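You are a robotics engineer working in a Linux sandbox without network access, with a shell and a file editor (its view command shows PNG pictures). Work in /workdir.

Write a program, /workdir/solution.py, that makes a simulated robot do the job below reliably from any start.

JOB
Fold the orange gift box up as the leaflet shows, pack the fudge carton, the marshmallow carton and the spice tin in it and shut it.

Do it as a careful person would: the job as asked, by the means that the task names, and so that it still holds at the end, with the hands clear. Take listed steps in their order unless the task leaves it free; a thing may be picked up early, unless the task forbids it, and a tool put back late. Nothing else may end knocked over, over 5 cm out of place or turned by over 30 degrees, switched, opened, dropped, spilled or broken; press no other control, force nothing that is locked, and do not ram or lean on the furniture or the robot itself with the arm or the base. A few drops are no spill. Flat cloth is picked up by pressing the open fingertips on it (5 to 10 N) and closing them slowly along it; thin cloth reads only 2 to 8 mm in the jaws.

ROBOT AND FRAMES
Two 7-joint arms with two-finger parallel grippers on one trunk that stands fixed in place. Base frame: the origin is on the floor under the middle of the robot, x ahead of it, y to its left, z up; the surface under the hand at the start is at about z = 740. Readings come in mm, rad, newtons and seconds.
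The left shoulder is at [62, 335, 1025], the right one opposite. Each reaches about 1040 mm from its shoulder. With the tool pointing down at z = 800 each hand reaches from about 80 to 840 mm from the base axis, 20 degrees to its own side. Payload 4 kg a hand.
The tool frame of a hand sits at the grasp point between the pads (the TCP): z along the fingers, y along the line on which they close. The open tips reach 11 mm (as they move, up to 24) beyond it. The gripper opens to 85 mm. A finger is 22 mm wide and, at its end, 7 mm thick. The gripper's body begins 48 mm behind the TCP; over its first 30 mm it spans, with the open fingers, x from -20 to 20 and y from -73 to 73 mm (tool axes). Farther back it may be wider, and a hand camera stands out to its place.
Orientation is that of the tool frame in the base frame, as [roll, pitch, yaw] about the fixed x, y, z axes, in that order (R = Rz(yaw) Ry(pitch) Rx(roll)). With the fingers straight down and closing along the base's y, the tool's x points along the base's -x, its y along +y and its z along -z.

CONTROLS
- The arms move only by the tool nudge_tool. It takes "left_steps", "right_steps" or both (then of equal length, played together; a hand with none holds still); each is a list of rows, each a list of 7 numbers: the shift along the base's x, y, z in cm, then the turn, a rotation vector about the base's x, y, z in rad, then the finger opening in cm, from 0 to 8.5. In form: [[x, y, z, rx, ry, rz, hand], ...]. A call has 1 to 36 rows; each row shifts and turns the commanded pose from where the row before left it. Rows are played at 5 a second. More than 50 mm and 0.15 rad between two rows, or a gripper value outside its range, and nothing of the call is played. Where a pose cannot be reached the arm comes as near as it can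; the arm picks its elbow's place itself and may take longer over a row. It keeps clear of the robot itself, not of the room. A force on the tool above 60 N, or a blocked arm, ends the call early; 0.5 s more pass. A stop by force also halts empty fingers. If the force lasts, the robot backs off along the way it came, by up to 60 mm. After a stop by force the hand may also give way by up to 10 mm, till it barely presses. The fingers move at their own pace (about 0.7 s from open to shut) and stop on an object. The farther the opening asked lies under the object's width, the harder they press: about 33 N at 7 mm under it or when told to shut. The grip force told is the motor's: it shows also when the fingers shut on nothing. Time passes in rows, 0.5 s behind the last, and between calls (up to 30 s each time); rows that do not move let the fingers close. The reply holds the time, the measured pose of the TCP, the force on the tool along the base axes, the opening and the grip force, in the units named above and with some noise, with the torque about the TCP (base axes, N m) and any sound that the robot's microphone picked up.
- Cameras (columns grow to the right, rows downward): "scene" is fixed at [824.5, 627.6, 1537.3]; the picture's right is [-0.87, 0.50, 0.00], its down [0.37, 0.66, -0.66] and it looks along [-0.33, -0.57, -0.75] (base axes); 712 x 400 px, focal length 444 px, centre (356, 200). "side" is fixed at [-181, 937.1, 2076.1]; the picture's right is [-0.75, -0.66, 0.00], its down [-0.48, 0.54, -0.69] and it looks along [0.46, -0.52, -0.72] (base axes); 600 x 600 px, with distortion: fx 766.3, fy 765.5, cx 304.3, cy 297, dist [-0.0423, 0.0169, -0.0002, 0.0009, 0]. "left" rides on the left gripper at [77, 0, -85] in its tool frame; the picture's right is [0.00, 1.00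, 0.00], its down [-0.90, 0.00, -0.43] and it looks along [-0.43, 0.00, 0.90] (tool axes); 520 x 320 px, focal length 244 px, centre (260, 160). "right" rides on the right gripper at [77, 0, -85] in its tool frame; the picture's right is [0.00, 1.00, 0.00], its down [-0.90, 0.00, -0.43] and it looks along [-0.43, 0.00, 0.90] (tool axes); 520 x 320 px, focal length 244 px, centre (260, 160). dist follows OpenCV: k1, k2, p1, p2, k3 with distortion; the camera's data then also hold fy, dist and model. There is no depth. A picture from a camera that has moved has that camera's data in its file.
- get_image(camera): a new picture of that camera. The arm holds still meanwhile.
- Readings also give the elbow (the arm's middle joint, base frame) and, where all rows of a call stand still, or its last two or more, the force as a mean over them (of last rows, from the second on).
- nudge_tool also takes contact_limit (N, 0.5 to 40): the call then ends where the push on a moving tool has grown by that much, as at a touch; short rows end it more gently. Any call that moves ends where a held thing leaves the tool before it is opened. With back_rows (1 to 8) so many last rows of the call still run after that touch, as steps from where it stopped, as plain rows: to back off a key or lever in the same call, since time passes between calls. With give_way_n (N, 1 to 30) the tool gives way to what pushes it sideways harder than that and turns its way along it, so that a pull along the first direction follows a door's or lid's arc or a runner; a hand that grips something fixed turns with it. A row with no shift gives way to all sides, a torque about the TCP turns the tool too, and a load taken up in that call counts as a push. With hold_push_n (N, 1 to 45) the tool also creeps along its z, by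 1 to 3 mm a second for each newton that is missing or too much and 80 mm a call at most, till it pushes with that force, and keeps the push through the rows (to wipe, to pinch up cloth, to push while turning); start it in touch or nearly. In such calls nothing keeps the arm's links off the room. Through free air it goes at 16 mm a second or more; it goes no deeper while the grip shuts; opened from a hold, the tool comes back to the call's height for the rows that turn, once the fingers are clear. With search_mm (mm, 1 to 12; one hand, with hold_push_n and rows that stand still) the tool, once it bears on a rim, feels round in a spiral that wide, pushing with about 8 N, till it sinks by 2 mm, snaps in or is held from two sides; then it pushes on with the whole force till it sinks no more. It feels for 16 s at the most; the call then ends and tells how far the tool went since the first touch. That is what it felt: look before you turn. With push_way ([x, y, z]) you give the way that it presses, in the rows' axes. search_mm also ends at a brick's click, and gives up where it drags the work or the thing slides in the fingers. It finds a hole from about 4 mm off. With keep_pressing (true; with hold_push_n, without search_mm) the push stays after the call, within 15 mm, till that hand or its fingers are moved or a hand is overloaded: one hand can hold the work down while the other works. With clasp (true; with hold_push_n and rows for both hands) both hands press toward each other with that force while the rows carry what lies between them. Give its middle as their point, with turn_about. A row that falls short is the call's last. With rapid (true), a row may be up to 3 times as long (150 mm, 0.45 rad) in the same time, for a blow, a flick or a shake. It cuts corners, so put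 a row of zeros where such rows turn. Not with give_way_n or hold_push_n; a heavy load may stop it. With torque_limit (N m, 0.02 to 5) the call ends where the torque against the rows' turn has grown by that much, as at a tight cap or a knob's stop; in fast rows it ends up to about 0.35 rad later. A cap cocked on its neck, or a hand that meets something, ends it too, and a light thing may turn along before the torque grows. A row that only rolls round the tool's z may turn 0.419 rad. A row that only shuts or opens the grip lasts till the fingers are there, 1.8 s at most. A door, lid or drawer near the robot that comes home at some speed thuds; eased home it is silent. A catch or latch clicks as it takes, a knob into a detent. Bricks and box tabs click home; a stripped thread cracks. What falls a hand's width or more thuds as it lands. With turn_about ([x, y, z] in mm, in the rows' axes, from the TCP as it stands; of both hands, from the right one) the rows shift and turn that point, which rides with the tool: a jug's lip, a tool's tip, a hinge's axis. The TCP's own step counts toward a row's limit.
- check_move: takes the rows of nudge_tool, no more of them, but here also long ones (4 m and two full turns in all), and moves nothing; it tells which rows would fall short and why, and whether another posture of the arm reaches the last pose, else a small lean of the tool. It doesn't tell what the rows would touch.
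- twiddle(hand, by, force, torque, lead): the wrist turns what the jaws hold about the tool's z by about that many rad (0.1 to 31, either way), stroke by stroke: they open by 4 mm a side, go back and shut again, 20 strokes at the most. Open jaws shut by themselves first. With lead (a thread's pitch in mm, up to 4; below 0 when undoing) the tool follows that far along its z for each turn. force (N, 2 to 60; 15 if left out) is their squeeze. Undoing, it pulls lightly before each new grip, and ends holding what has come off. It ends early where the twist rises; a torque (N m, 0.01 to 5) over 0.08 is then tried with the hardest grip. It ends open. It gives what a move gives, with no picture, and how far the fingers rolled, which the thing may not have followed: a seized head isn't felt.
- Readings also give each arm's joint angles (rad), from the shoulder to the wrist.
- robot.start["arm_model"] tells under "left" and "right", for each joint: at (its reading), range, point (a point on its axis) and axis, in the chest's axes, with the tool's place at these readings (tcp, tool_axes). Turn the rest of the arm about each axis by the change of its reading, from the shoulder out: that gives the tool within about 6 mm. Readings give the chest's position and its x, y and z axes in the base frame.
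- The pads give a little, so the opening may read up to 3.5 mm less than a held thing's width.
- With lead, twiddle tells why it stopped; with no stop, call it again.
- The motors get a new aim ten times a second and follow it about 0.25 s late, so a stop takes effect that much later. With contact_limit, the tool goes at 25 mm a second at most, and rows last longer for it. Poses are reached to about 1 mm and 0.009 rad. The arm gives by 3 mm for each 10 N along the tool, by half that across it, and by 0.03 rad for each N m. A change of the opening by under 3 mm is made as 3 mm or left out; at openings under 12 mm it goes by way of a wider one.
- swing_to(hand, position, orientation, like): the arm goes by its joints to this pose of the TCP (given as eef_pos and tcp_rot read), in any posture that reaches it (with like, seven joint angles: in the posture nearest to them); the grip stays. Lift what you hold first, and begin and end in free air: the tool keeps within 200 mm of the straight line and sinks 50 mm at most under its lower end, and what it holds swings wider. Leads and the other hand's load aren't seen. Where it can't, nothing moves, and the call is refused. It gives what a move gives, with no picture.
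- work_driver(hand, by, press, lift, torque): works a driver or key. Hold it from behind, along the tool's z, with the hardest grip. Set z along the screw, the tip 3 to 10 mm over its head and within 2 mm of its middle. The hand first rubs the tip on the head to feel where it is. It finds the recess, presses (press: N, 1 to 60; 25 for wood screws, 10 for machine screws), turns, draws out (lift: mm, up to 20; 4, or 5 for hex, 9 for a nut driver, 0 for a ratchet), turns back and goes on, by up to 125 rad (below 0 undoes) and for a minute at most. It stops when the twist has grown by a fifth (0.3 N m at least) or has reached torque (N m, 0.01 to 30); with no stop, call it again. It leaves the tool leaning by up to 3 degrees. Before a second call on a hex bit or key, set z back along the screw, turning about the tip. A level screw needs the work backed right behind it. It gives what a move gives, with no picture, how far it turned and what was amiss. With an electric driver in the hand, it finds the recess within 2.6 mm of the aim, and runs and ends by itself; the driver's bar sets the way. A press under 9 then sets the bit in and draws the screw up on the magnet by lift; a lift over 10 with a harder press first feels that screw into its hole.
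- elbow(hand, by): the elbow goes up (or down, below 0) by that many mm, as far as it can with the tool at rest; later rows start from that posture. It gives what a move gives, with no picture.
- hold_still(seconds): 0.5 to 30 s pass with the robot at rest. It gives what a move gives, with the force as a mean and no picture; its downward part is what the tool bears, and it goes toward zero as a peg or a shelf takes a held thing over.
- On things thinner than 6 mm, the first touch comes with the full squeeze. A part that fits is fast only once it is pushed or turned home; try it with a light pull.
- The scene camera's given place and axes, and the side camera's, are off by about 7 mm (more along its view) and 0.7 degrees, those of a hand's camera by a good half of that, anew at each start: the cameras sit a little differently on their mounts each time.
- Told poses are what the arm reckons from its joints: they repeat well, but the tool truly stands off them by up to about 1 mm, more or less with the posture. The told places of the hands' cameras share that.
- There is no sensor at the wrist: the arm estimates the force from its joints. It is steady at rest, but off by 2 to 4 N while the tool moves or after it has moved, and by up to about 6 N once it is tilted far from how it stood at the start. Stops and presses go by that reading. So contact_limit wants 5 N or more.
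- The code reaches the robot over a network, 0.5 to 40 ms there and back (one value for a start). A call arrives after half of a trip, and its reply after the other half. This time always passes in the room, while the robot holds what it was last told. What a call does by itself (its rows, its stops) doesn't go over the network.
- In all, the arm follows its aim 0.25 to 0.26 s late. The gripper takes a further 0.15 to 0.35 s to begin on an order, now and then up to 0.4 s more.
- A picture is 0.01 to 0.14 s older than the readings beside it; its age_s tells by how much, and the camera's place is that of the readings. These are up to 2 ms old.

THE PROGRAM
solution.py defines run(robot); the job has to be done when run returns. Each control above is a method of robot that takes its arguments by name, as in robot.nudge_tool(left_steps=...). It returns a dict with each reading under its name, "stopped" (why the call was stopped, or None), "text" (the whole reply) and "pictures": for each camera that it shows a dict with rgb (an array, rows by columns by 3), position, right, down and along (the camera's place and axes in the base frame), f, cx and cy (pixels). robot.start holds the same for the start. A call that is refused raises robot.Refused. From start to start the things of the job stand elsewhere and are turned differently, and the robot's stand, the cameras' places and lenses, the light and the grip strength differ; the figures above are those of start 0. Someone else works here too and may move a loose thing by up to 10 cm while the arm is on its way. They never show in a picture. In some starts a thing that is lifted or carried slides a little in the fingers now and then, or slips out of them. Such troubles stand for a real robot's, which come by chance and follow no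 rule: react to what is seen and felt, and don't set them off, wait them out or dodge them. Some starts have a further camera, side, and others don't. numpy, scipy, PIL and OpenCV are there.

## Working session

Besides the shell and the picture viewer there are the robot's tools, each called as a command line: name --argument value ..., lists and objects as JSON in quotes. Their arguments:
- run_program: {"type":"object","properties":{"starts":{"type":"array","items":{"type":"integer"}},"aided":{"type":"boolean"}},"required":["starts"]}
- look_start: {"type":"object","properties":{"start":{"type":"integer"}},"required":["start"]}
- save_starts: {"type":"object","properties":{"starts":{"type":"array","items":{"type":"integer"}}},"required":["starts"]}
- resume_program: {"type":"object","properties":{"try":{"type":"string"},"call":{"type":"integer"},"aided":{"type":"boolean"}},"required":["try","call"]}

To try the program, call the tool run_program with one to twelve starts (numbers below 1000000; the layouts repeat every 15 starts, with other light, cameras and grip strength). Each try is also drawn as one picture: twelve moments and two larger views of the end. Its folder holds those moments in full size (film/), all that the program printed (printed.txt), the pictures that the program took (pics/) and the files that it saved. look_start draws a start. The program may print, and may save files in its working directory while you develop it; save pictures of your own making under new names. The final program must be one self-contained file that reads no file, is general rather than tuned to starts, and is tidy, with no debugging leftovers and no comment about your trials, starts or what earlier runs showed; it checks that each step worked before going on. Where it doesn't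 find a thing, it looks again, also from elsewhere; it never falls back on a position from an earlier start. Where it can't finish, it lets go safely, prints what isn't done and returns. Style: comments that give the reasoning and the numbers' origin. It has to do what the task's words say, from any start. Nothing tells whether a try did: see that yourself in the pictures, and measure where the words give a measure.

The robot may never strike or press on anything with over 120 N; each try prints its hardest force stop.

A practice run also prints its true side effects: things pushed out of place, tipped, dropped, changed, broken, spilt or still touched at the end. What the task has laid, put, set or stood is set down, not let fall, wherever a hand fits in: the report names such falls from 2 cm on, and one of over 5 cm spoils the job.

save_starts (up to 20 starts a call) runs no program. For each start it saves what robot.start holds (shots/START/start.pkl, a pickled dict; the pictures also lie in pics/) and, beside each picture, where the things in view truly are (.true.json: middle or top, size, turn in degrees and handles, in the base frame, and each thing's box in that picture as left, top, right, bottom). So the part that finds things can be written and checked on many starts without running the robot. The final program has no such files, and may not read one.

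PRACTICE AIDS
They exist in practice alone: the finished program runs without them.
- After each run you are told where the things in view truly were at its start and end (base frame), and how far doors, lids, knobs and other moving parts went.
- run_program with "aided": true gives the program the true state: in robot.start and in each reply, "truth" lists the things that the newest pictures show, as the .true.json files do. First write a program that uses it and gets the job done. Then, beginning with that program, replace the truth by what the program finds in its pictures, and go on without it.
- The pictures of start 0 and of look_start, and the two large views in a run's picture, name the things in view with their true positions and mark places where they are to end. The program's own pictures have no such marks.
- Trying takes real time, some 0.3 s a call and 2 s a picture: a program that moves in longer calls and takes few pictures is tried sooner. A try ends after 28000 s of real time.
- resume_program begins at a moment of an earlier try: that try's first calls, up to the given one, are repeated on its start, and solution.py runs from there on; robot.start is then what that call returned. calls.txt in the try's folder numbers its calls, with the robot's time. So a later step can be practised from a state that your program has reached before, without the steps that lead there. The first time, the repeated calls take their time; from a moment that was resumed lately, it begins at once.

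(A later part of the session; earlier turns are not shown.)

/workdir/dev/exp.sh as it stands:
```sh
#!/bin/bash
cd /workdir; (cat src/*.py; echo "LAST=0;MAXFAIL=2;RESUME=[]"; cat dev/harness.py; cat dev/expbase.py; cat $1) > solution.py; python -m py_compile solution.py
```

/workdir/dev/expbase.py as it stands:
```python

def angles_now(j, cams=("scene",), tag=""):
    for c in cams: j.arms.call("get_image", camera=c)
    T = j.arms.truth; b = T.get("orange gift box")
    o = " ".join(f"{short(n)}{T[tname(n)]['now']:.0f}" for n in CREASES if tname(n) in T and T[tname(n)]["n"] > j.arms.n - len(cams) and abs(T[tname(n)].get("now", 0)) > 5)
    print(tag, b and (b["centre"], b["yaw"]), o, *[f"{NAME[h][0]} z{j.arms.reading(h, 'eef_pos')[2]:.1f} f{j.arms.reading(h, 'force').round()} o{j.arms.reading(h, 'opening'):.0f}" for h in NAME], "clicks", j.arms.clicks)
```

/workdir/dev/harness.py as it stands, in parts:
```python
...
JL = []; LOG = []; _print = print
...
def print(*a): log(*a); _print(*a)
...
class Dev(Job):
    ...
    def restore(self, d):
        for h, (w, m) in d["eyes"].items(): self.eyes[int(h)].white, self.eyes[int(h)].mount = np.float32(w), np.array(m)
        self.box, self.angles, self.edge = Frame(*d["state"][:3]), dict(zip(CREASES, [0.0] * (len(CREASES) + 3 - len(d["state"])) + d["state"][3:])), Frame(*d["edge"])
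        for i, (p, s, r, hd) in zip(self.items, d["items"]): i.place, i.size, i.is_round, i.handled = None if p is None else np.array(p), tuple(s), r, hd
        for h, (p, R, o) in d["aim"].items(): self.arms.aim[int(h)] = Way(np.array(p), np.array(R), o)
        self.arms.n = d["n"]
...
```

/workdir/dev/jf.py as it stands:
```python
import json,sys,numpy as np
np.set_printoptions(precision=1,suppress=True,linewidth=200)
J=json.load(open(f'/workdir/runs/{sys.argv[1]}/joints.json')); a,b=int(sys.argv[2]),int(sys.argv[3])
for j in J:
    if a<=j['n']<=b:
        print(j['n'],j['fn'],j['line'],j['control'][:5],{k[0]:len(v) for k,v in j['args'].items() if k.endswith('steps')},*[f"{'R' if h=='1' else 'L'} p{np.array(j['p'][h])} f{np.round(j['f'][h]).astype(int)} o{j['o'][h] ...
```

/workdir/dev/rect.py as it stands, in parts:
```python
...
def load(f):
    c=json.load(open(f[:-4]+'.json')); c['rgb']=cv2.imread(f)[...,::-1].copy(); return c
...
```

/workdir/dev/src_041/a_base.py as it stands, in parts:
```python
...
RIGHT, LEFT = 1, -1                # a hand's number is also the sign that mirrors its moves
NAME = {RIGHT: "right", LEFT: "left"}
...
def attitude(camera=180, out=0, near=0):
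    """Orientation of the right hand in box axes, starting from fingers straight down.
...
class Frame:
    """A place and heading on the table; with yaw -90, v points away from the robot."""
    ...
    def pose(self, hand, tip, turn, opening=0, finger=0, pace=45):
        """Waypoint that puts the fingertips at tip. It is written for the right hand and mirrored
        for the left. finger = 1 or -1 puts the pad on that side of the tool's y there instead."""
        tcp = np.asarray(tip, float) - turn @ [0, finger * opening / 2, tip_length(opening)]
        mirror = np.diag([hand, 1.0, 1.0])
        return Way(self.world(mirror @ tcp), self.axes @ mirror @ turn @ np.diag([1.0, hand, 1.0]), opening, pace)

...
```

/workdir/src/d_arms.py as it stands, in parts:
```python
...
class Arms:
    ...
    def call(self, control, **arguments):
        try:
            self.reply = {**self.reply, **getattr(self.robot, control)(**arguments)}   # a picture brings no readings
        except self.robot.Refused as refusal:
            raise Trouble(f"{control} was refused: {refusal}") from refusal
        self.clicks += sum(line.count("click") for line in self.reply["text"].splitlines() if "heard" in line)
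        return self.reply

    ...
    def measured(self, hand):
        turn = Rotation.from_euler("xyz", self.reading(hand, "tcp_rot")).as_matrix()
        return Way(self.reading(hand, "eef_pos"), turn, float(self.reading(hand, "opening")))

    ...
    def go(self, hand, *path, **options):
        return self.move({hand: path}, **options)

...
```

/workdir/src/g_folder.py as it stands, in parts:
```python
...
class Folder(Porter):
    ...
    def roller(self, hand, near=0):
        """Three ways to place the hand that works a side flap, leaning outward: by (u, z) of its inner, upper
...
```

```bash
cd /workdir && for s in 53 55; do echo "== $s"; sed -n '/STEP 8/,$p' runs/047_start$s/log.txt | cut -c1-210; done
```

```text
== 53
STEP 8 lock the left inner wall #208 t=401.60 real=647
  #212 look q0.99 at [511.5  41.8 -90.7] err[0.5 0.8 0.3] fr68/67 ba70/70 Rfe94/92 Rbe87/88 Ro51/48 Lfe101/95 Lbe88/84 Lw11 Lo54/49
  #220 look q0.98 at [568.2 -80.9 -90. ] err[ 0.2  0.1 -0. ] fr70 ba70 Rfe94/92 Rbe89/88 Ro51 Lfe101/95 Lbe88/84 Lw12/13 Lo51
  #223 look q0.99 at [567.3 -81.1 -90.1] err[-0.7 -0.1 -0.1] fr70/68 ba69/69 Rfe95/92 Rbe89/88 Ro51/47 Lfe101 Lbe88 Lw12 Lo51
lock the left inner wall: the fold has jammed
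  #239 look q0.98 at [572.8 -85.9 -91.5] err[-0.2  0.1  0.5] fr75 ba69 Rfe93/91 Rbe84/82 Ro48/45 Lfe101/94 Lbe88 Lw12/13 Lo51 Lt28/24 Li39/48
lock the left inner wall: not done yet
  #242 look q0.99 at [572.  -86.2 -91.6] err[-1.  -0.2  0.4] fr75/74 ba69/69 Rfe94/91 Rbe84/82 Ro48/45 Lfe101 Lbe88 Lw12/13 Lo50 Lt28 Li40
  #246 force {1: 10, -1: 42}
  #248 lift_off:1091 TEXT ['stopped in row 3 (right hand): the held thing left the tool; the commanded pose is now the measured one']
lock the left inner wall: the fold has jammed
  #259 look q0.98 at [591.1 -87.9 -90.2] err[ 0.1  0.1 -0.2] fr75 ba73 Rfe93/92 Rbe85/84 Ro46 Lfe101/95 Lbe89 Lw11/11 Lo51/51 Lt30/24 Li45/55
lock the left inner wall: not done yet
  #262 look q0.98 at [591.7 -88.  -90.2] err[ 0.7  0.  -0.2] fr75/74 ba73/73 Rfe93/92 Rbe85/84 Ro46/42 Lfe103/95 Lbe89/84 Lw10 Lo54/51 Lt30/24 Li45/55
  #270 look q0.98 at [570.4 -79.5 -90.2] err[ 0.4  0.5 -0.2] fr75 ba71 Rfe95/92 Rbe85/84 Ro46 Lfe105/95 Lbe89/84 Lw10/11 Lo51/51 Lt30/24 Li45/55
  #273 look q0.99 at [569.4 -80.4 -90.2] err[-0.6 -0.4 -0.2] fr75/74 ba71/72 Rfe95/92 Rbe85/84 Ro46/42 Lfe105 Lbe90 Lw11/11 Lo51 Lt29 Li46
  #278 lift_off:1091 TEXT ['stopped in row 3 (right hand): the held thing left the tool; the commanded pose is now the measured one']
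  #282 look q0.97 at [572.3 -89.4 -90.4] err[ 0.3  2.6 -0.4] fr83/82 ba82/82 Rfe95 Rbe85/87 Ro43 Lfe105/90 Lbe90/90 Lw11/10 Lo95/90 Lt80/59 Li98/121
  #291 set_tabs:1290 TEXT ['heard: click, click']
  #300 look q0.97 at [572.6 -90.1 -90.6] err[-0.4 -0.1  0.4] fr89 ba87 Rfe95 Rbe86/87 Ro43/40 Lfe105 Lbe88 Lw9/10 Lo92/90 Lt93/93 Li87/86
STEP 9 lock the right inner wall #300 t=605.20 real=985
  #303 look q1.00 at [573.3 -89.8 -90.7] err[0.3 0.2 0.3] fr88/87 ba87/87 Rfe95/91 Rbe85/87 Ro43 Lfe105/90 Lbe88/90 Lw10 Lo91/90 Lt93/93 Li87/86
  #311 look q0.98 at [569.7 208.4 -90.2] err[-0.3 -0.6 -0.2] fr91/89 ba87 Rfe96 Rbe85 Ro43 Lfe105/90 Lbe88/90 Lw9/10 Lo90/90 Lt93/93 Li87/86
  #314 look q1.00 at [570.2 208.6 -90.3] err[ 0.2 -0.4 -0.3] fr91/89 ba87/88 Rfe96 Rbe85 Ro44 Lfe105/90 Lbe88/90 Lw9/10 Lo90/90 Lt93/93 Li87/86
  #324 look q0.99 at [578.3 218.8 -89.8] err[ 2.3 -0.2  0.2] fr88/89 ba88/88 Rfe97/90 Rbe85/90 Ro90/90 Rt80/72 Ri98/109 Lfe105 Lbe88 Lw9/10 Lo90 Lt93 Li87
  #326 set_tabs:1287 TEXT ['heard: click, click']
  #326 force {1: 2, -1: 38}
  #334 look q0.99 at [577.8 218.8 -90.5] err[ 1.8 -0.2 -0.5] fr90/89 ba90/89 Rfe95 Rbe85 Ro90 Rt93 Ri87 Lfe105/90 Lbe88/90 Lw9/10 Lo90/90 Lt93/92 Li87/88
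STEP 10 slide the box to the middle #334 t=683.50 real=1203
  #337 look q1.00 at [576.4 218.3 -90.6] err[ 0.4 -0.7 -0.6] fr90/89 ba90/89 Rfe95/90 Rbe87 Ro85/90 Rt93/83 Ri87/96 Lfe105/90 Lbe88 Lw9 Lo90/90 Lt93/92 Li87/88
  #345 look q0.99 at [570.   49.6 -90.2] err[ 1.  -0.4 -0.2] fr90 ba90 Rfe95 Rbe89/90 Ro90/90 Rt93/83 Ri87/96 Lfe105 Lbe88 Lw10/10 Lo91/90 Lt93/91 Li87/88
  #348 look q0.99 at [569.4  49.7 -90.2] err[ 0.4 -0.3 -0.2] fr91 ba89 Rfe95 Rbe89/90 Ro90/90 Rt93/83 Ri87/96 Lfe105 Lbe88 Lw10/10 Lo91/90 Lt93/91 Li87/88
STEP 11 pack the fudge carton #348 t=705.40 real=1230
  #350 fudge [0.83, 0.83, 0.83] [647.2 400.2 -77.4] 42 [-0.8  0.2 -0.4]
  #350 marsh [0.66, 0.51] [728.5 489.9   2.4] 42 [-1.5 -0.1  1.4]
  #357 look q0.99 at [569.4  50.1 -90.2] err[ 0.4  0.1 -0.2] fr91 ba89 Rfe95 Rbe89 Ro87/90 Rt93/83 Ri87 Lfe105/90 Lbe88/90 Lw10/10 Lo91/90 Lt93/91 Li87/88
  #361 set_down:822 TEXT ["stopped in row 6 (left hand): the force on the tool changed by as much as was asked; the commanded pose now lies on the row's line, as far along as the tool got"]
  #364 fudge [0.79, 0.66, 0.64] [567.1  85.5   0. ] 42 [-0.9  0.5  0. ]
  #367 look q0.99 at [569.   50.  -90.2] err[-0.  -0.  -0.2] fr92 ba89 Rfe95 Rbe88/90 Ro90/90 Rt93/83 Ri87/96 Lfe104 Lbe88 Lw10/10 Lo91/90 Lt93/91 Li87/88
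STEP 12 pack the marshmallow carton #367 t=743.00 real=1277
  #369 fudge [0.53, 0.47, 0.44] no
  #369 marsh [0.8, 0.8, 0.6] [729.5 489.5   0.6] 42 [-0.5 -0.5 -0.4]
  #376 look q0.99 at [569.3  50.2 -90.2] err[ 0.3  0.2 -0.2] fr91 ba89 Rfe95 Rbe88 Ro87/90 Rt93/83 Ri87 Lfe104/90 Lbe88/90 Lw10/10 Lo91/90 Lt93/91 Li87/88
  #380 set_down:822 TEXT ["stopped in row 4 (left hand): the force on the tool changed by as much as was asked; the commanded pose now lies on the row's line, as far along as the tool got"]
  #383 fudge [0.81, 0.66, 0.65] [571.1  99.9   0. ] 42 [-0.9 -0.1  0. ]
  #383 marsh [0.88, 0.87, 0.69] [562.9  47.8  -0.6] 42 [-0.1  0.8 -0.6]
  #386 look q0.99 at [568.8  50.3 -90.3] err[-0.2  0.3 -0.3] fr92 ba89 Rfe95 Rbe88/90 Ro90/90 Rt94/83 Ri87/96 Lfe105 Lbe88 Lw10/10 Lo91/90 Lt93/91 Li87/88
STEP 13 pack the spice tin #386 t=785.40 real=1331
  #388 fudge [0.33, 0.32, 0.32] no
  #388 spice [0.78, 0.77, 0.41] [ 708.9 -400.7    0. ] 49 [  0.9   0.3 -26. ]
  #395 look q1.00 at [568.2  49.6 -90.2] err[-0.8 -0.4 -0.2] fr92 ba88 Rfe95/90 Rbe88/90 Ro91/90 Rt94/83 Ri87/96 Lfe105 Lbe88 Lw10/10 Lo87/90 Lt93/91 Li87
  #399 set_down:822 TEXT ["stopped in row 6 (right hand): the force on the tool changed by as much as was asked; the commanded pose now lies on the row's line, as far along as the tool got"]
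  #402 fudge [0.59, 0.51, 0.5] no
  #402 marsh [0.88, 0.88, 0.61] [561.9  46.6  -0.9] 42 [-0.1  0.6  0.1]
  #402 spice [0.85, 0.85] [555.4  -2.4   0. ] 49 [  0.4   0.6 -71. ]
  #405 look q0.99 at [567.1  49.3 -90.8] err[0.1 0.3 0.2] fr92 ba89 Rfe95 Rbe88/90 Ro90/90 Rt94/83 Ri87/96 Lfe105 Lbe88 Lw10/10 Lo91/90 Lt94/91 Li87/88
STEP 14 fold the tuck flap #405 t=827.20 real=1385
  #409 look q0.99 at [568.5  48.7 -90.7] err[ 1.5 -0.3  0.3] fr90/89 ba89/89 Rfe95/90 Rbe88/90 Ro90/90 Rt94/83 Ri87/96 Lfe104 Lbe87 Lw10/10 Lo85 Lt94 Li87
  #423 look q0.98 at [566.   50.2 -90.6] err[0.  0.2 0.4] fr92 ba88 tu70/71 Rfe95 Rbe88 Ro92/90 Rt94/83 Ri87/96 Lfe104 Lbe87/90 Lw10/4 Lo91/90 Lt94/91 Li87/88
STEP 15 fold the lid's left flap #423 t=868.50 real=1443
  #426 look q0.99 at [566.   49.4 -90.5] err[-0.  -0.6  0.5] fr91/90 ba89/89 tu71/71 Rfe95/90 Rbe89/90 Ro91/90 Rt94/83 Ri87/96 Lfe104 Lbe87 Lw10/4 Lo90 Lt94 Li87
  #436 look q0.99 at [565.8  51.1 -90.4] err[-0.2  0.1  0.6] fr92 ba90 tu70/69 Rfe95 Rbe88 Ro91/90 Rt94/83 Ri87/96 Lfe105/90 Lbe87 Lw84/88 Lo92/90 Lt93/91 Li87/88
STEP 16 fold the lid's right flap #436 t=893.90 real=1478
  #439 look q0.99 at [566.2  51.4 -90.3] err[0.2 0.4 0.7] fr91/90 ba90/89 tu71/69 Rfe95 Rbe88 Ro89 Rt94 Ri87 Lfe105/90 Lbe88/90 Lw83/88 Lo93/90 Lt93/91 Li87/88
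  #449 look q0.99 at [581.5  51.3 -89.7] err[-0.5  0.3  0.3] fr91 ba90 tu70/69 Rfe95/90 Rbe88 Rw75/78 Ro90/90 Rt94/83 Ri87/96 Lfe105/90 Lbe89 Lw84/87 Lo92/90 Lt94/89 Li87/90
STEP 17 shut the lid #449 t=922.10 real=1521
  #452 look q1.00 at [582.4  51.5 -89.7] err[0.4 0.5 0.3] fr91/89 ba89/89 tu69/69 Rfe95 Rbe88 Rw75/78 Ro87 Rt94 Ri87 Lfe105/90 Lbe89/90 Lw86/87 Lo91/90 Lt94/89 Li87/90
  #454 shut:1356 TEXT ['right hand out of reach, approached as far as the arm can: row 14 (row 14: joint 6 at its end (1 is at the shoulder); short by 8.0 mm and 0.052 rad)']
shut the lid: a pose is out of reach
  #456 try_to:1411 TEXT ['right hand out of reach, approached as far as the arm can: row 1 (row 1: joint 6 at its end (1 is at the shoulder); short by 44.0 mm and 0.0 rad)']
while letting go: a pose is out of reach
  #457 try_to:1411 TEXT ['right hand out of reach, approached as far as the arm can: row 1 (row 1: joint 6 at its end (1 is at the shoulder); short by 35.0 mm and 0.0 rad)']
while letting go: a pose is out of reach
  #465 look q0.10 at [560.7 -99.8 -73.4] err[ -3.3 -10.8  15.6] TILT12 fl7 fr82 ba104/89 li-6/-8 tu-9/93 Rfe95/90 Rbe88/90 Rw54/78 Ro48/90 Rt93/88 Ri87/91 Lfe106 Lbe95 Lw64/87 Lo64 Lt92/89 Li87
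  #468 look q0.07 at [ 528.9  -54.8 -154.1] err[16.9 14.2  7.9] TILT24 fl16 fr93 ba108/89 li-1/-11 tu12/69 Rfe96/90 Rbe88/90 Rw76/78 Ro76/90 Rt94/88 Ri87/91 Lfe105 Lbe96 Lw80/87 Lo59 Lt91/89 Li85
  #471 look q0.31 at [ 590.6 -115.3  -70.4] err[-9.4  4.7  4.6] TILT26 fr82 ba108/89 li-16/-11 tu37/93 Rfe95/90 Rbe88/90 Rw68/78 Ro72/90 Rt94/88 Ri87/91 Lfe104 Lbe98 Lw59/87 Lo74 Lt93/89 Li87
STOPPED the box was not recognised
== 55
STEP 8 lock the left inner wall #225 t=439.10 real=714
  #229 look q0.99 at [308.8  40.3 -90.3] err[-0.2 -0.7 -0.3] fr68/71 ba68 Rfe91/90 Rbe86/89 Ro50/47 Lfe96/93 Lbe95/85 Lw11 Lo54/48
  #238 look q0.79 at [547.5 -79.8 -89.9] err[-1.5  0.2  0.1] fr68 ba68 Rfe91/90 Rbe85/89 Ro50 Lfe100/93 Lbe94/85 Lw9/10 Lo49
  #241 look q0.92 at [549.8 -80.4 -89.5] err[ 0.8 -0.4  0.5] fr66/66 ba67/67 Rfe87/90 Rbe85/89 Ro50/47 Lfe100 Lbe94 Lw8 Lo49
  #249 look q0.97 at [546.7 -92.3 -89.9] err[-2.3 -0.3  0.1] fr85/83 ba83/83 Rfe88 Rbe86/89 Ro46 Lfe100/90 Lbe94/90 Lw8/7 Lo93/90 Lt80/71 Li98/110
  #252 set_tabs:1290 TEXT ['heard: click, click']
  #261 look q0.96 at [549.5 -89.8 -90.2] err[-1.5  0.2 -0.2] fr89 ba86 Rfe87 Rbe86 Ro44/44 Lfe101/90 Lbe94 Lw7/7 Lo94/90 Lt93/94 Li87/86
STEP 9 lock the right inner wall #261 t=528.10 real=869
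  #264 look q1.00 at [549.7 -90.8 -90.1] err[-1.3 -0.8 -0.1] fr89/88 ba87/87 Rfe87/89 Rbe86/88 Ro46 Lfe101/90 Lbe94/90 Lw7 Lo91/90 Lt93/94 Li87/86
  #272 look q0.96 at [546.5 211.1 -90.2] err[-0.5  1.1 -0.2] fr90 ba87/88 Rfe87 Rbe87 Ro45 Lfe101/90 Lbe94/90 Lw6/7 Lo90/90 Lt93/94 Li87/86
  #275 look q1.00 at [545.4 209.  -89.8] err[-1.6 -1.   0.2] fr91/89 ba87/88 Rfe87 Rbe87 Ro46 Lfe101/90 Lbe94/90 Lw6/7 Lo90/90 Lt93/94 Li87/86
  #286 look q0.96 at [551.9 219.9 -89.3] err[ 2.9 -0.1  0.7] fr87/89 ba89/88 Rfe87/90 Rbe87/90 Ro90/90 Rt80/72 Ri98/109 Lfe101 Lbe94 Lw5/7 Lo90 Lt93 Li87
  #288 set_tabs:1287 TEXT ['heard: click, click']
  #288 force {1: 1, -1: 38}
  #296 look q0.96 at [549.8 220.4 -90.1] err[ 0.8  0.4 -0.1] fr90/89 ba88/89 Rfe83 Rbe82 Ro89 Rt93 Ri87 Lfe101/90 Lbe94/90 Lw6/7 Lo89/90 Lt93/92 Li87/87
STEP 10 slide the box to the middle #296 t=606.20 real=1016
  #299 look q1.00 at [548.2 217.3 -89.8] err[-0.8 -2.7  0.2] fr90/89 ba89/89 Rfe84/90 Rbe84 Ro86/90 Rt93/85 Ri87/94 Lfe101/90 Lbe94 Lw6 Lo89/90 Lt93/92 Li87/87
  #307 look q0.98 at [518.7  53.4 -90.2] err[-0.3  0.4 -0.2] fr91 ba89 Rfe83 Rbe83 Ro90/90 Rt94/85 Ri87/94 Lfe101 Lbe94/90 Lw7/7 Lo91/90 Lt94/92 Li87/87
  #310 look q0.99 at [518.6  52.8 -90.4] err[-0.4 -0.2 -0.4] fr91 ba89 Rfe84 Rbe84/90 Ro89/90 Rt94/85 Ri87/94 Lfe101 Lbe94 Lw7/7 Lo91/90 Lt94/92 Li87/87
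STEP 11 pack the fudge carton #310 t=626.40 real=1053
  #312 fudge [0.84, 0.84, 0.84] [547.  400.6 -90.6] 42 [0.  0.6 0.4]
  #312 marsh [0.84, 0.84, 0.6] [668.9 400.3 -53.4] 42 [ 0.9  0.3 -0.4]
  #317 pack:894 TEXT ['stopped in row 8 (left hand): the held thing left the tool; the commanded pose is now the measured one']
pack the fudge carton: the load has slipped from the fingers
  #324 look q0.97 at [518.3  52.8 -90.3] err[-0.7 -0.2 -0.3] fr91 ba88 Rfe83 Rbe84 Ro89/90 Rt94/85 Ri87/94 Lfe100 Lbe93/90 Lw7/7 Lo91/90 Lt94/92 Li87/87
pack the fudge carton: not done yet
  #326 fudge [0.79, 0.79, 0.54] [509.2 345.8  39.6] 42 [ 0.2 -0.2 -1.4]
  #326 marsh [0.84, 0.84, 0.61] [670.1 400.3 -53.4] 42 [ 2.1  0.3 -0.4]
  #328 fudge [0.82, 0.81, 0.56] [509.3 345.4  39.9] 42 [ 0.3 -0.6 -1.1]
  #335 look q0.99 at [518.2  52.1 -89.9] err[-0.8 -0.9  0.1] fr91 ba89 Rfe84 Rbe85 Ro87/90 Rt94/85 Ri87 Lfe100/90 Lbe93/90 Lw7/7 Lo90/90 Lt94/92 Li87/87
  #339 set_down:822 TEXT ["stopped in row 6 (left hand): the force on the tool changed by as much as was asked; the commanded pose now lies on the row's line, as far along as the tool got"]
  #342 fudge [0.79, 0.71, 0.56] [513.6  86.7  -0.6] 42 [ 0.6 -0.3 -0.6]
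  #342 marsh [0.5, 0.5, 0.4] no
  #345 look q0.97 at [518.9  52.8 -90.4] err[-0.1 -0.2 -0.4] fr91 ba89 Rfe83 Rbe84 Ro89/90 Rt94/85 Ri87/94 Lfe100 Lbe93/90 Lw7/7 Lo91/90 Lt94/92 Li87/87
STEP 12 pack the marshmallow carton #345 t=694.30 real=1210
  #347 fudge [0.4, 0.4, 0.39] no
  #347 marsh [0.8, 0.8, 0.52] [668.1 399.9 -53.4] 42 [ 0.1 -0.1 -0.4]
  #354 look q0.99 at [517.3  52.3 -90. ] err[-1.7 -0.7  0. ] fr92 ba88 Rfe85 Rbe85 Ro87/90 Rt94/85 Ri87 Lfe100/90 Lbe93/90 Lw7/7 Lo91/90 Lt94/92 Li87/87
  #358 set_down:822 TEXT ["stopped in row 3 (left hand): the force on the tool changed by as much as was asked; the commanded pose now lies on the row's line, as far along as the tool got"]
  #361 fudge [0.76, 0.76, 0.62] [517.1 102.5   0.6] 42 [0.1 0.5 0.6]
  #361 marsh [0.87, 0.87, 0.71] [516.3  50.3   0. ] 42 [0.3 0.3 0. ]
  #365 look q0.97 at [518.6  53.1 -90.4] err[-0.4  0.1 -0.4] fr91 ba89 Rfe84 Rbe84 Ro90/90 Rt95/85 Ri87/94 Lfe100/90 Lbe93 Lw7/7 Lo91/90 Lt95/92 Li87/87
STEP 13 pack the spice tin #365 t=735.20 real=1263
  #367 fudge [0.41, 0.41, 0.41] no
  #367 spice [0.78, 0.78, 0.41] [ 668.7 -400.4    0. ] 49 [-1.3  0.6 74. ]
  #374 look q1.00 at [518.  53. -90.] err[-1.  0.  0.] fr92 ba88 Rfe83/90 Rbe84/90 Ro90/90 Rt95/85 Ri87/94 Lfe100 Lbe93 Lw7/7 Lo88/90 Lt95/92 Li87
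  #378 set_down:822 TEXT ["stopped in row 6 (right hand): the force on the tool changed by as much as was asked; the commanded pose now lies on the row's line, as far along as the tool got"]
  #381 fudge [0.42, 0.39, 0.37] no
  #381 marsh [0.89, 0.89, 0.58] [515.3  49.9   0. ] 42 [-0.7 -0.1  0. ]
  #381 spice [0.86, 0.86] [505.6   1.4   0. ] 49 [-1.4  0.4 28. ]
  #384 look q0.96 at [518.3  53.4 -90.4] err[-0.7  0.4 -0.4] fr91 ba88 Rfe84/90 Rbe84 Ro89/90 Rt95/85 Ri87/94 Lfe99 Lbe92 Lw6/7 Lo91/90 Lt95/92 Li87/87
STEP 14 fold the tuck flap #384 t=772.90 real=1308
  #388 look q0.99 at [519.9  52.6 -89.9] err[ 0.9 -0.4  0.1] fr91/90 ba88/89 Rfe84/90 Rbe84/90 Ro91/90 Rt95/85 Ri87/94 Lfe98 Lbe91 Lw7/7 Lo84 Lt95 Li87
  #402 look q0.99 at [517.9  51.  -90.1] err[-1.1 -1.  -0.1] fr92 ba88 tu69/71 Rfe87 Rbe87 Ro90/90 Rt95/85 Ri87/94 Lfe98 Lbe91/90 Lw7/4 Lo90/90 Lt95/92 Li87/87
STEP 15 fold the lid's left flap #402 t=815.50 real=1367
  #405 look q0.99 at [518.9  50.8 -89.7] err[-0.1 -1.2  0.3] fr91/90 ba89/89 tu69/71 Rfe87/90 Rbe88/90 Ro90/90 Rt96/85 Ri87/94 Lfe98 Lbe91 Lw7/4 Lo88 Lt95 Li87
  #415 look q0.99 at [518.8  48.9 -90. ] err[-0.2 -1.1 -0. ] fr91 ba89 tu67/69 Rfe89 Rbe88/90 Ro89/90 Rt96/85 Ri87/94 Lfe98 Lbe91 Lw85/85 Lo90/90 Lt95/92 Li87/87
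STEP 16 fold the lid's right flap #415 t=842.00 real=1399
  #418 look q0.99 at [516.4  48.9 -89.9] err[-2.6 -1.1  0.1] fr92/90 ba89/89 tu71/69 Rfe89 Rbe88 Ro89 Rt96 Ri87 Lfe98/90 Lbe92/90 Lw84/85 Lo92/90 Lt96/92 Li87/87
  #428 look q0.94 at [517.7  50.6 -89.9] err[-2.3 -0.4  0.1] fr93 ba89 tu71/69 Rfe86 Rbe88 Rw78/85 Ro90/90 Rt96/85 Ri87/94 Lfe98/90 Lbe92 Lw83/85 Lo93/90 Lt96/91 Li87/88
STEP 17 shut the lid #428 t=868.10 real=1435
  #431 look q0.99 at [518.3  50.1 -89.6] err[-1.7 -0.9  0.4] fr92/90 ba89/89 tu68/69 Rfe86 Rbe88 Rw78/85 Ro88 Rt96 Ri87 Lfe98/90 Lbe92/90 Lw81/85 Lo90/90 Lt96/91 Li87/88
  #441 look q0.99 at [517.3  49.  -90.4] err[-0.7 -1.  -0.4] fr90 ba91 li92 tu89 Rfe86/90 Rbe88/90 Rw78/89 Ro90/90 Rt96/85 Ri87/94 Lfe98/90 Lbe92/90 Lw81/89 Lo90/90 Lt96/91 Li87/88
STEP 18 END #441 t=895.30 real=1469
```

```bash
cd /workdir && python dev/jf.py 047_start45 201 212; echo; python dev/jf.py 047_start46 213 224; echo;  python dev/jf.py 047_start53 221 280 | grep -v settle; echo; python dev/jf.py 047_start55 239 250
```

```text
201 poise 1073 nudge {'r': 8, 'l': 8} R p[ 553.  -177.3  845.9] f[-1 -2  0] o85 L p[ 552.1  101.9 1005.6] f[ 0 -2 -1] o0
202 settle 585 nudge {'l': 1} R p[ 553.  -177.3  846.1] f[-1 -2  0] o85 L p[ 552.   101.7 1005.7] f[ 0 -2 -1] o0
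204 draw_upright 1234 nudge {'r': 6} R p[ 553.2 -179.   809.3] f[ 0 -2  8] o88 L p[ 551.9  101.9 1005.7] f[ 0 -1 -1] o0
205 draw_upright 1235 nudge {'r': 6} R p[ 554.5 -178.8  804.9] f[ 1  0 14] o30 L p[ 551.8  101.8 1005.8] f[-1 -1 -1] o0
206 inner_wall 1254 elbow {} R p[ 554.5 -178.7  804.7] f[ 1  0 14] o30 L p[ 552.4  101.5 1005.1] f[ 0 -3  1] o0
207 inner_wall 1255 nudge {'l': 31} R p[ 552.1 -179.2  797.4] f[ 0 -1  1] o27 L p[562.5   0.1 776. ] f[1 0 0] o30
208 lift_off 1091 nudge {'r': 3} R p[ 551.9 -179.3  906.5] f[ 0 -1  0] o27 L p[562.6   0.1 776. ] f[1 0 0] o30
209 set_tabs 1278 nudge {'l': 1} R p[ 551.8 -179.4  906.5] f[ 0 -1  0] o27 L p[562.4  -0.7 775.6] f[1 0 0] o0
210 settle 585 nudge {'r': 32} R p[ 551.6 -265.  1006. ] f[0 1 0] o0 L p[562.3  -0.8 775.7] f[ 0 -1  0] o0
211 settle 593 swing {} R p[ 551.  -268.  1005.8] f[ 0  0 -2] o0 L p[562.4  -0.8 775.7] f[ 0 -1  0] o0

213 poise 1073 nudge {'r': 8, 'l': 8} R p[ 552.1 -177.   846. ] f[-2  0  1] o85 L p[ 551.9  101.7 1005.1] f[-1 -2  2] o0
214 settle 585 nudge {'l': 1} R p[ 552.1 -177.   846.1] f[-2  0  1] o85 L p[ 551.8  101.5 1005.1] f[-1 -2  3] o0
216 draw_upright 1234 nudge {'r': 6} R p[ 552.3 -177.4  808.3] f[1 1 8] o88 L p[ 551.7  101.5 1005.2] f[-1 -1  2] o0
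217 draw_upright 1235 nudge {'r': 6} R p[ 552.2 -176.6  804.5] f[-3 -2 12] o29 L p[ 551.6  101.5 1005.2] f[-2 -2  2] o0
218 inner_wall 1254 elbow {} R p[ 552.3 -176.5  804.6] f[-3 -2 12] o29 L p[ 551.5  101.5 1005.1] f[ 0 -4  1] o0
219 inner_wall 1255 nudge {'l': 31} R p[ 550.6 -177.3  797.5] f[-2  2 -1] o26 L p[563.3   1.6 775.2] f[-2 -1  1] o32
220 lift_off 1091 nudge {'r': 3} R p[ 551.  -177.5  906.7] f[ 1  0 -1] o26 L p[563.3   1.4 775.9] f[-1 -1  1] o32
221 set_tabs 1278 nudge {'l': 1} R p[ 551.  -177.5  906.7] f[ 1  0 -1] o26 L p[563.3   1.4 775.9] f[-1 -1  1] o0
222 settle 585 nudge {'r': 32} R p[ 551.2 -264.  1005.3] f[ 0  2 -5] o0 L p[563.3   1.4 775.9] f[-2 -2  1] o0
224 settle 585 nudge {'r': 17} R p[ 551.5 -264.1 1007.2] f[ 2  0 -2] o0 L p[563.3   1.4 775.9] f[-2 -2  1] o0

221 poise 1073 nudge {'r': 8, 'l': 8} R p[ 567.7 -176.5  845.9] f[ 0  0 -2] o85 L p[ 567.5  102.3 1005.7] f[-1 -1 -2] o0
224 draw_upright 1234 nudge {'r': 6} R p[ 568.3 -176.8  809.2] f[0 0 5] o88 L p[ 567.3  102.1 1005.8] f[-1  0 -2] o0
225 draw_upright 1235 nudge {'r': 6} R p[ 565.7 -175.1  809.2] f[-7  1 19] o32 L p[ 567.   102.2 1006. ] f[-1 -1 -2] o0
226 inner_wall 1254 elbow {} R p[ 566.9 -176.1  799.9] f[1 1 3] o30 L p[ 567.2  102.2 1005.6] f[-1  2 -2] o0
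227 inner_wall 1255 nudge {'l': 31} R p[ 566.6 -176.4  799.6] f[1 0 3] o30 L p[578.6  -3.  782.4] f[-1 -5  7] o59
228 inner_wall 1258 nudge {'l': 23} R p[ 567.  -176.9  799.2] f[-1  0  4] o30 L p[567.7 161.3 910.1] f[-1  1 -1] o0
229 lift_off 1091 nudge {'r': 3} R p[ 566.1 -177.1  907.6] f[-1 -1 -1] o27 L p[567.8 160.6 909.5] f[-3  0 -1] o0
230 try_to 1411 nudge {'r': 1} R p[ 566.2 -177.2  907.6] f[-1  0  0] o47 L p[567.7 160.6 909.5] f[-3  0 -1] o0
231 try_to 1411 nudge {'r': 2} R p[ 565.4 -176.7  997.6] f[ 1  2 -1] o47 L p[567.6 160.6 909.6] f[-2  0 -1] o0
232 try_to 1411 nudge {'r': 1} R p[ 565.7 -176.7  997.2] f[ 1  2 -1] o47 L p[567.5 160.7 909.7] f[-2  1 -1] o0
233 try_to 1411 nudge {'l': 1} R p[ 565.7 -176.7  997.1] f[ 1  2 -1] o47 L p[567.5 160.6 909.7] f[-2  1 -1] o20
234 try_to 1411 nudge {'l': 2} R p[ 565.7 -176.7  997.1] f[ 1  2 -1] o47 L p[566.9 213.2 983.7] f[ 0  0 -2] o20
235 try_to 1411 nudge {'l': 1} R p[ 565.7 -176.7  997.1] f[ 1  2 -1] o47 L p[567.4 212.4 983.7] f[ 0  0 -2] o20
240 poise 1073 nudge {'r': 6, 'l': 6} R p[ 569.6 -181.6  846.4] f[-1  0 -1] o85 L p[ 573.1   98.1 1005.2] f[ 0  1 -1] o0
243 draw_upright 1234 nudge {'r': 6} R p[ 570.  -181.8  809.3] f[-1  0  7] o88 L p[ 573.    97.5 1005.4] f[-1  1 -1] o0
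244 draw_upright 1235 nudge {'r': 6} R p[ 570.1 -180.4  806.6] f[-4  1 13] o33 L p[ 572.8   97.5 1005.5] f[-1  0 -1] o0
245 inner_wall 1254 elbow {} R p[ 570.1 -180.4  806.3] f[-3  1 12] o32 L p[ 572.9   97.7 1005.5] f[-1 -1  0] o0
246 inner_wall 1255 nudge {'l': 31} R p[ 570.9 -181.1  806.5] f[-1  0 10] o31 L p[585.4  -6.2 804.1] f[-13   8  39] o39
247 inner_wall 1258 nudge {'l': 23} R p[ 571.5 -180.5  805.8] f[-1  2 11] o32 L p[579.3 157.7 909.6] f[-1  1  0] o0
248 lift_off 1091 nudge {'r': 3} R p[ 568.4 -182.1  886.3] f[-1  2 -2] o26 L p[579.4 156.8 909.2] f[-2  0 -1] o0
249 lift_off 1091 nudge {'r': 1, 'l': 1} R p[ 569.4 -182.7  907.5] f[ 0  1 -1] o26 L p[579.3 158.3 909.4] f[ 0  0 -2] o0
250 try_to 1411 nudge {'r': 1} R p[ 569.1 -181.7  907.9] f[ 0  0 -1] o46 L p[579.3 158.2 909.3] f[ 0  0 -2] o0
251 try_to 1411 nudge {'r': 2} R p[ 568.3 -181.9  998. ] f[ 0  1 -2] o46 L p[579.3 158.1 909.3] f[ 0  0 -2] o0
252 try_to 1411 nudge {'r': 1} R p[ 568.6 -181.9  997.5] f[ 0  1 -2] o46 L p[579.3 158.1 909.3] f[ 0  0 -2] o0
253 try_to 1411 nudge {'l': 1} R p[ 568.6 -181.9  997.4] f[ 0  1 -2] o46 L p[579.3 158.1 909.3] f[ 0  0 -2] o20
254 try_to 1411 nudge {'l': 2} R p[ 568.5 -182.   997.6] f[ 0  1 -2] o46 L p[579.7 209.3 983.6] f[0 1 0] o20
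255 try_to 1411 nudge {'l': 1} R p[ 568.7 -181.9  997.5] f[ 0  1 -2] o46 L p[580.1 209.7 983.4] f[1 0 0] o20
260 shift 1043 nudge {'l': 8} R p[ 572.1 -270.5 1005.7] f[0 1 0] o0 L p[500.7 -86.6 850.3] f[-1  0 -2] o36
263 shift 1047 nudge {'l': 3} R p[ 590.5 -271.9 1005.4] f[ 1  0 -3] o0 L p[516.1 -86.6 797.7] f[-1  1  0] o36
264 shift 1048 nudge {'l': 1} R p[ 590.5 -271.9 1005.3] f[ 1  0 -3] o0 L p[515.1 -87.  797.9] f[-1  2 -1] o3
265 shift 1049 nudge {'l': 2, 'r': 2} R p[ 568.8 -264.2 1005.6] f[ 0  1 -1] o0 L p[493.5 -79.3 797.5] f[ 1  0 -1] o3
266 shift 1050 nudge {'l': 1} R p[ 568.8 -263.9 1005.3] f[ 0  1 -1] o0 L p[493.3 -79.2 797.6] f[ 1  0 -1] o30
267 shift 1052 nudge {'l': 2} R p[ 568.8 -263.8 1005.3] f[ 0  1 -2] o0 L p[469.5 -79.6 885. ] f[-2  1 -2] o30
271 poise 1073 nudge {'r': 8, 'l': 8} R p[ 569.8 -175.5  846.4] f[ 0  2 -2] o85 L p[ 571.2  104.5 1005.6] f[-1  1 -1] o0
274 draw_upright 1234 nudge {'r': 6} R p[ 571.3 -176.2  809.9] f[0 1 6] o88 L p[ 571.   104.3 1005.8] f[ 0  2 -1] o0
275 draw_upright 1235 nudge {'r': 6} R p[ 570.7 -175.1  805.1] f[-1  0  9] o31 L p[ 570.9  104.4 1005.9] f[-1  0  0] o0
276 inner_wall 1254 elbow {} R p[ 570.7 -175.1  805.1] f[-1  0  9] o30 L p[ 570.8  104.7 1005.6] f[ 0  0 -2] o0
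277 inner_wall 1255 nudge {'l': 31} R p[ 571.4 -175.8  804.9] f[-1  0  9] o30 L p[582.6   3.4 778. ] f[-1 -1  2] o32
278 lift_off 1091 nudge {'r': 3} R p[ 568.9 -175.8  875.3] f[ 0  1 -2] o27 L p[582.5   4.5 776.2] f[0 1 0] o32
279 lift_off 1091 nudge {'r': 1, 'l': 1} R p[ 568.9 -176.9  908.4] f[ 0  1 -1] o27 L p[582.    4.4 776.8] f[ 0  1 -1] o32
280 set_tabs 1278 nudge {'l': 1} R p[ 568.9 -176.7  908.1] f[0 0 0] o27 L p[582.3   4.3 777.1] f[-1  0  1] o14

239 poise 1073 nudge {'r': 8, 'l': 8} R p[ 547.3 -175.   846. ] f[-1  0  0] o85 L p[ 547.4  104.1 1005.8] f[-1 -2 -1] o0
240 settle 585 nudge {'l': 1} R p[ 547.3 -175.1  846.3] f[-1  0  0] o85 L p[ 547.4  103.9 1005.8] f[-1 -2 -1] o0
242 draw_upright 1234 nudge {'r': 6} R p[ 551.5 -174.9  809.2] f[1 0 6] o87 L p[ 547.2  104.  1005.9] f[-1 -1 -1] o0
243 draw_upright 1235 nudge {'r': 6} R p[ 551.4 -174.5  803.9] f[-2  1 10] o40 L p[ 547.2  104.  1006. ] f[-2 -2  0] o0
244 inner_wall 1254 elbow {} R p[ 551.2 -174.8  801.9] f[0 0 6] o29 L p[ 547.4  104.1 1005.2] f[-1 -2 -1] o0
245 inner_wall 1255 nudge {'l': 31} R p[ 551.3 -175.2  802. ] f[ 1 -1  6] o29 L p[560.5   2.5 776.8] f[-3 -2  2] o33
246 lift_off 1091 nudge {'r': 3} R p[ 549.9 -175.3  908. ] f[0 1 0] o27 L p[560.5   4.1 776.5] f[-1 -1  1] o31
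247 set_tabs 1278 nudge {'l': 1} R p[ 549.9 -175.3  907.8] f[0 1 0] o27 L p[560.7   3.8 777.5] f[-1  0  3] o9
248 settle 585 nudge {'r': 32} R p[ 549.4 -261.8 1006.8] f[ 1  2 -1] o0 L p[560.5   3.5 777.4] f[-1  1  2] o9
250 set_tabs 1285 nudge {'r': 11} R p[514.2 -59.9 850.8] f[ 0  5 -1] o0 L p[560.5   3.4 777.4] f[-1  0  2] o9
```

View /workdir/runs/047_start55/film.png

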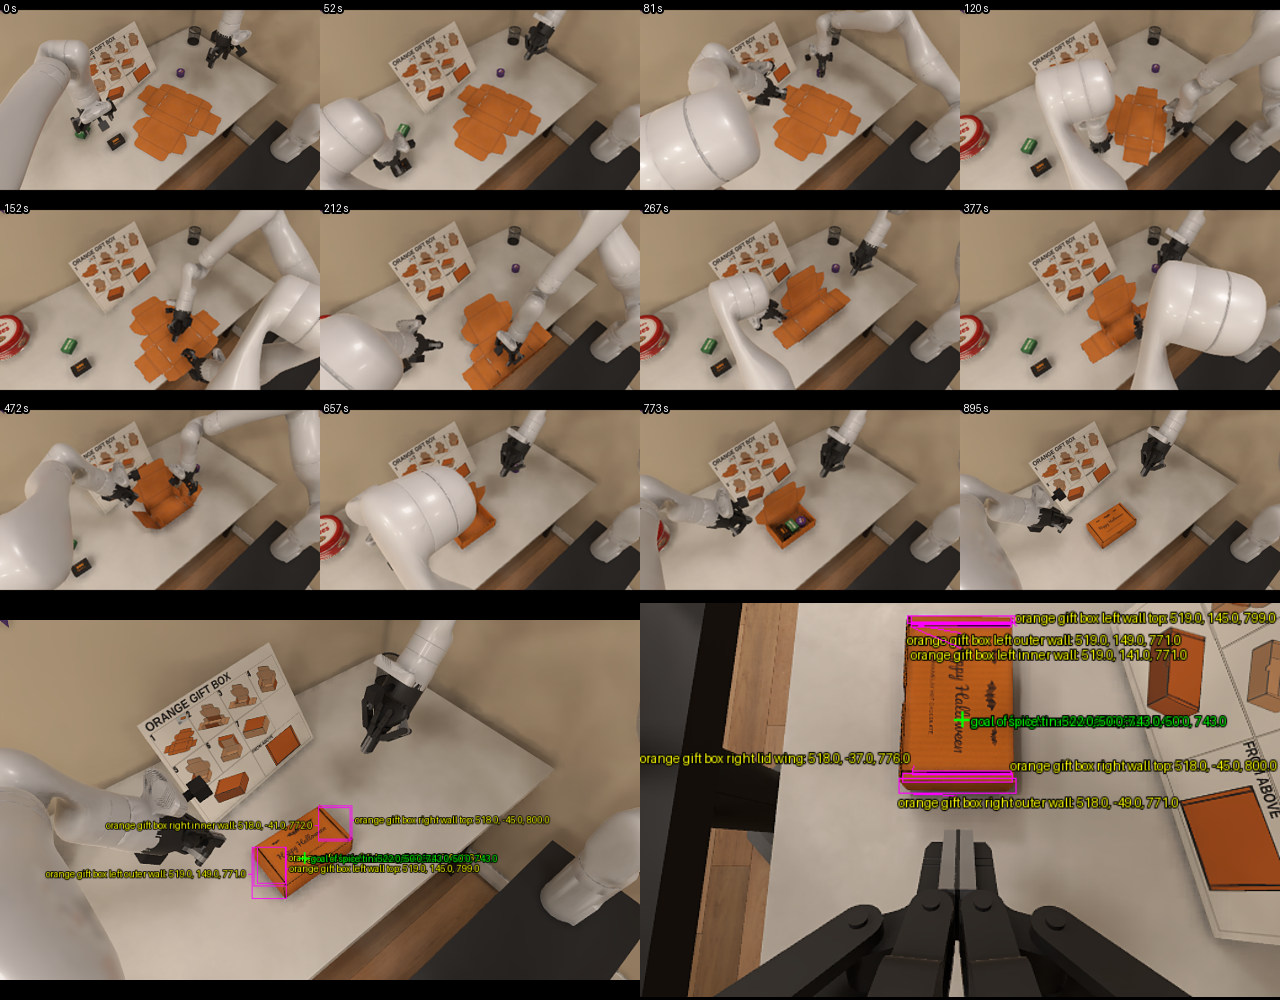

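```bash
cd /workdir && ls runs/047_start45/film runs/047_start46/film; sed -n '203,212p' runs/047_start45/calls.txt; ls runs/047_start45/pics | tail -32 | grep png | tr '\n' ' '; python - <<'E'
import json,numpy as np
np.set_printoptions(precision=2,suppress=True,linewidth=200)
for r,ns in (('047_start45',(205,206,207)),('047_start46',(217,218,219)),('047_start55',(243,244,245)),('047_start53',(225,226,227,275,276,277))):
    J={j['n']:j for j in json.load(open(f'runs/{r}/joints.json'))}
    for n in ns: j=J[n]; print(r,n,round(j['t'],1),np.array(j['q']['-1']),np.array(j['el']['-1']),np.array(j['r']['-1']))
E
```

```text
runs/047_start45/film:
00_0s.png
01_38s.png
02_57s.png
03_85s.png
04_107s.png
05_139s.png
06_167s.png
07_213s.png
08_251s.png
09_316s.png
10_378s.png
11_472s.png

runs/047_start46/film:
00_0s.png
01_35s.png
02_77s.png
03_103s.png
04_135s.png
05_172s.png
06_242s.png
07_303s.png
08_380s.png
09_475s.png
10_664s.png
11_746s.png
203 401.3 s get_image
204 403.3 s nudge_tool
205 415.6 s nudge_tool
206 418.2 s elbow
207 425.5 s nudge_tool
208 427.4 s nudge_tool
209 428.7 s nudge_tool
210 436.4 s nudge_tool
211 438.4 s swing_to
212 438.4 s get_image
214_right.png 221_right.png 222_left.png 226_right.png 234_right.png 235_left.png 239_left.png 249_right.png 251_right.png 254_right.png 261_right.png 262_left.png 264_right.png 265_left.png 267_right.png 268_left.png 047_start45 205 415.6 [-0.24  0.59 -0.56  1.47 -0.34  1.04  1.85] [ 281.9  390.9 1377.1] [-2.91 -0.57 -1.99]
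047_start45 206 418.2 [-0.54  0.94 -1.39  1.45  0.46  1.06  1.23] [ 343.   513.1 1277. ] [-2.91 -0.57 -1.99]
047_start45 207 425.5 [ 0.14  1.23 -1.09  1.21  1.06  1.27  1.95] [ 452.  283. 1171.] [-3.14  0.   -3.13]
047_start46 217 439.1 [-0.49  0.8  -1.15  1.46  0.19  1.01  1.45] [ 317.9  479.1 1322. ] [-2.9  -0.57 -1.99]
047_start46 218 441.0 [-0.55  1.09 -1.62  1.45  0.73  1.18  1.04] [ 371.2  533.1 1224. ] [-2.9  -0.57 -1.99]
047_start46 219 447.8 [ 0.1   1.35 -1.32  1.2   1.27  1.42  1.88] [ 467.9  298.1 1125.1] [ 3.14  0.   -3.14]
047_start55 243 484.1 [-0.25  0.58 -0.57  1.49 -0.35  1.03  1.86] [ 279.  393. 1379.] [-2.9  -0.57 -1.99]
047_start55 244 487.3 [-0.56  0.94 -1.39  1.48  0.45  1.05  1.23] [ 338.1  517.2 1279. ] [-2.9  -0.57 -1.99]
047_start55 245 494.0 [ 0.14  1.22 -1.07  1.22  1.04  1.26  1.95] [ 450.   283.2 1176. ] [ 3.14  0.   -3.14]
047_start53 225 446.0 [-0.39  0.73 -0.9   1.4  -0.04  1.03  1.62] [ 312.   442.1 1342.9] [-2.91 -0.57 -1.99]
047_start53 226 448.1 [-0.52  1.03 -1.49  1.39  0.6   1.15  1.16] [ 364.2  518.9 1245.9] [-2.91 -0.57 -1.99]
047_start53 227 455.5 [ 0.14  1.3  -1.22  1.13  1.17  1.38  1.97] [ 461.2  285.1 1144. ] [-3.14  0.    3.13]
047_start53 275 551.8 [-0.17  0.61 -0.46  1.39 -0.38  1.1   1.89] [ 294.  378. 1371.] [-2.91 -0.57 -1.99]
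047_start53 276 554.5 [-0.51  0.97 -1.38  1.38  0.48  1.11  1.25] [ 354.   508.  1268.1] [-2.91 -0.57 -1.99]
047_start53 277 561.2 [ 0.15  1.24 -1.08  1.13  1.05  1.3   2.02] [ 453.   279.8 1166. ] [-3.14  0.01  3.14]
```

```bash
cd /workdir
mkS(){ python - "$1" "$2" <<'E'
import sys,json
print("S=",json.load(open(f"/workdir/runs/{sys.argv[1]}/state_{sys.argv[2]}.json")))
E
}
mkS 047_start45 8 > dev/S45.py; mkS 047_start53 8 > dev/S53.py; mkS 047_start46 8 > dev/S46.py
cat > dev/x4.py <<'E'
def run(robot):
    j=Dev(robot); j.restore(S); j.box=Frame(*BOX); hand=LEFT; self=j
    j.arms.aim={h:j.arms.measured(h)._replace(opening=0 if h==LEFT else 85) for h in NAME}
    def P(tag): angles_now(j,("left",),tag)
    def Q(tag): angles_now(j,("scene","right"),tag)
    def on_ears(z, opening=85, pace=45): return self.box.pose(RIGHT, (96, 0, z), attitude(90), opening, pace=pace)
    self.arms.go(RIGHT, on_ears(70), on_ears(53, pace=4)); P("53")
    for z,o in STEPS:
        self.arms.go(RIGHT,on_ears(z,o)); P(f"{z} {o}")
    at, flap, tips = self.roller(hand)
    roll = [at((230, 150), 35), flap(36, 140, 55), flap(36, 100, 57), flap(50, 97, 58, 20), flap(65, 95, 60, 40),
            tips((110, 93), (130, 52)), tips((99, 92), (120, 51)), tips((90, 91), (112, 51)), tips((78, 87), (102, 50)),
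            tips((68, 78), (100, 50)), tips((64, 68), (100, 50)), tips((62, 60), (100, 50)), tips((62, 52), (100, 48), 3),
            tips((63, 43), (100, 43), 6), tips((66, 32), (100, 32), 10), tips((68, 22), (100, 22), 12), tips((69, 13), (100, 13), 12)]
    self.arms.call("elbow", hand=NAME[hand], by=-100)
    for a,b in PARTS:
        self.arms.go(hand,*roll[a:b]); Q(f"roll {b}")
    _print("\n".join(l for l in LOG if "#" in l)); json.dump(JL, open("joints.json", "w"))
E
(cat dev/S45.py; echo "BOX=(550.7,-84.1,-89.7); STEPS=[(50,76),(46,66),(42,56),(38,46)]; PARTS=[(0,3),(3,6),(6,9),(9,12),(12,17)]"; cat dev/x4.py) > /tmp/x.py; dev/exp.sh /tmp/x.py
```

```text
(no output)
```

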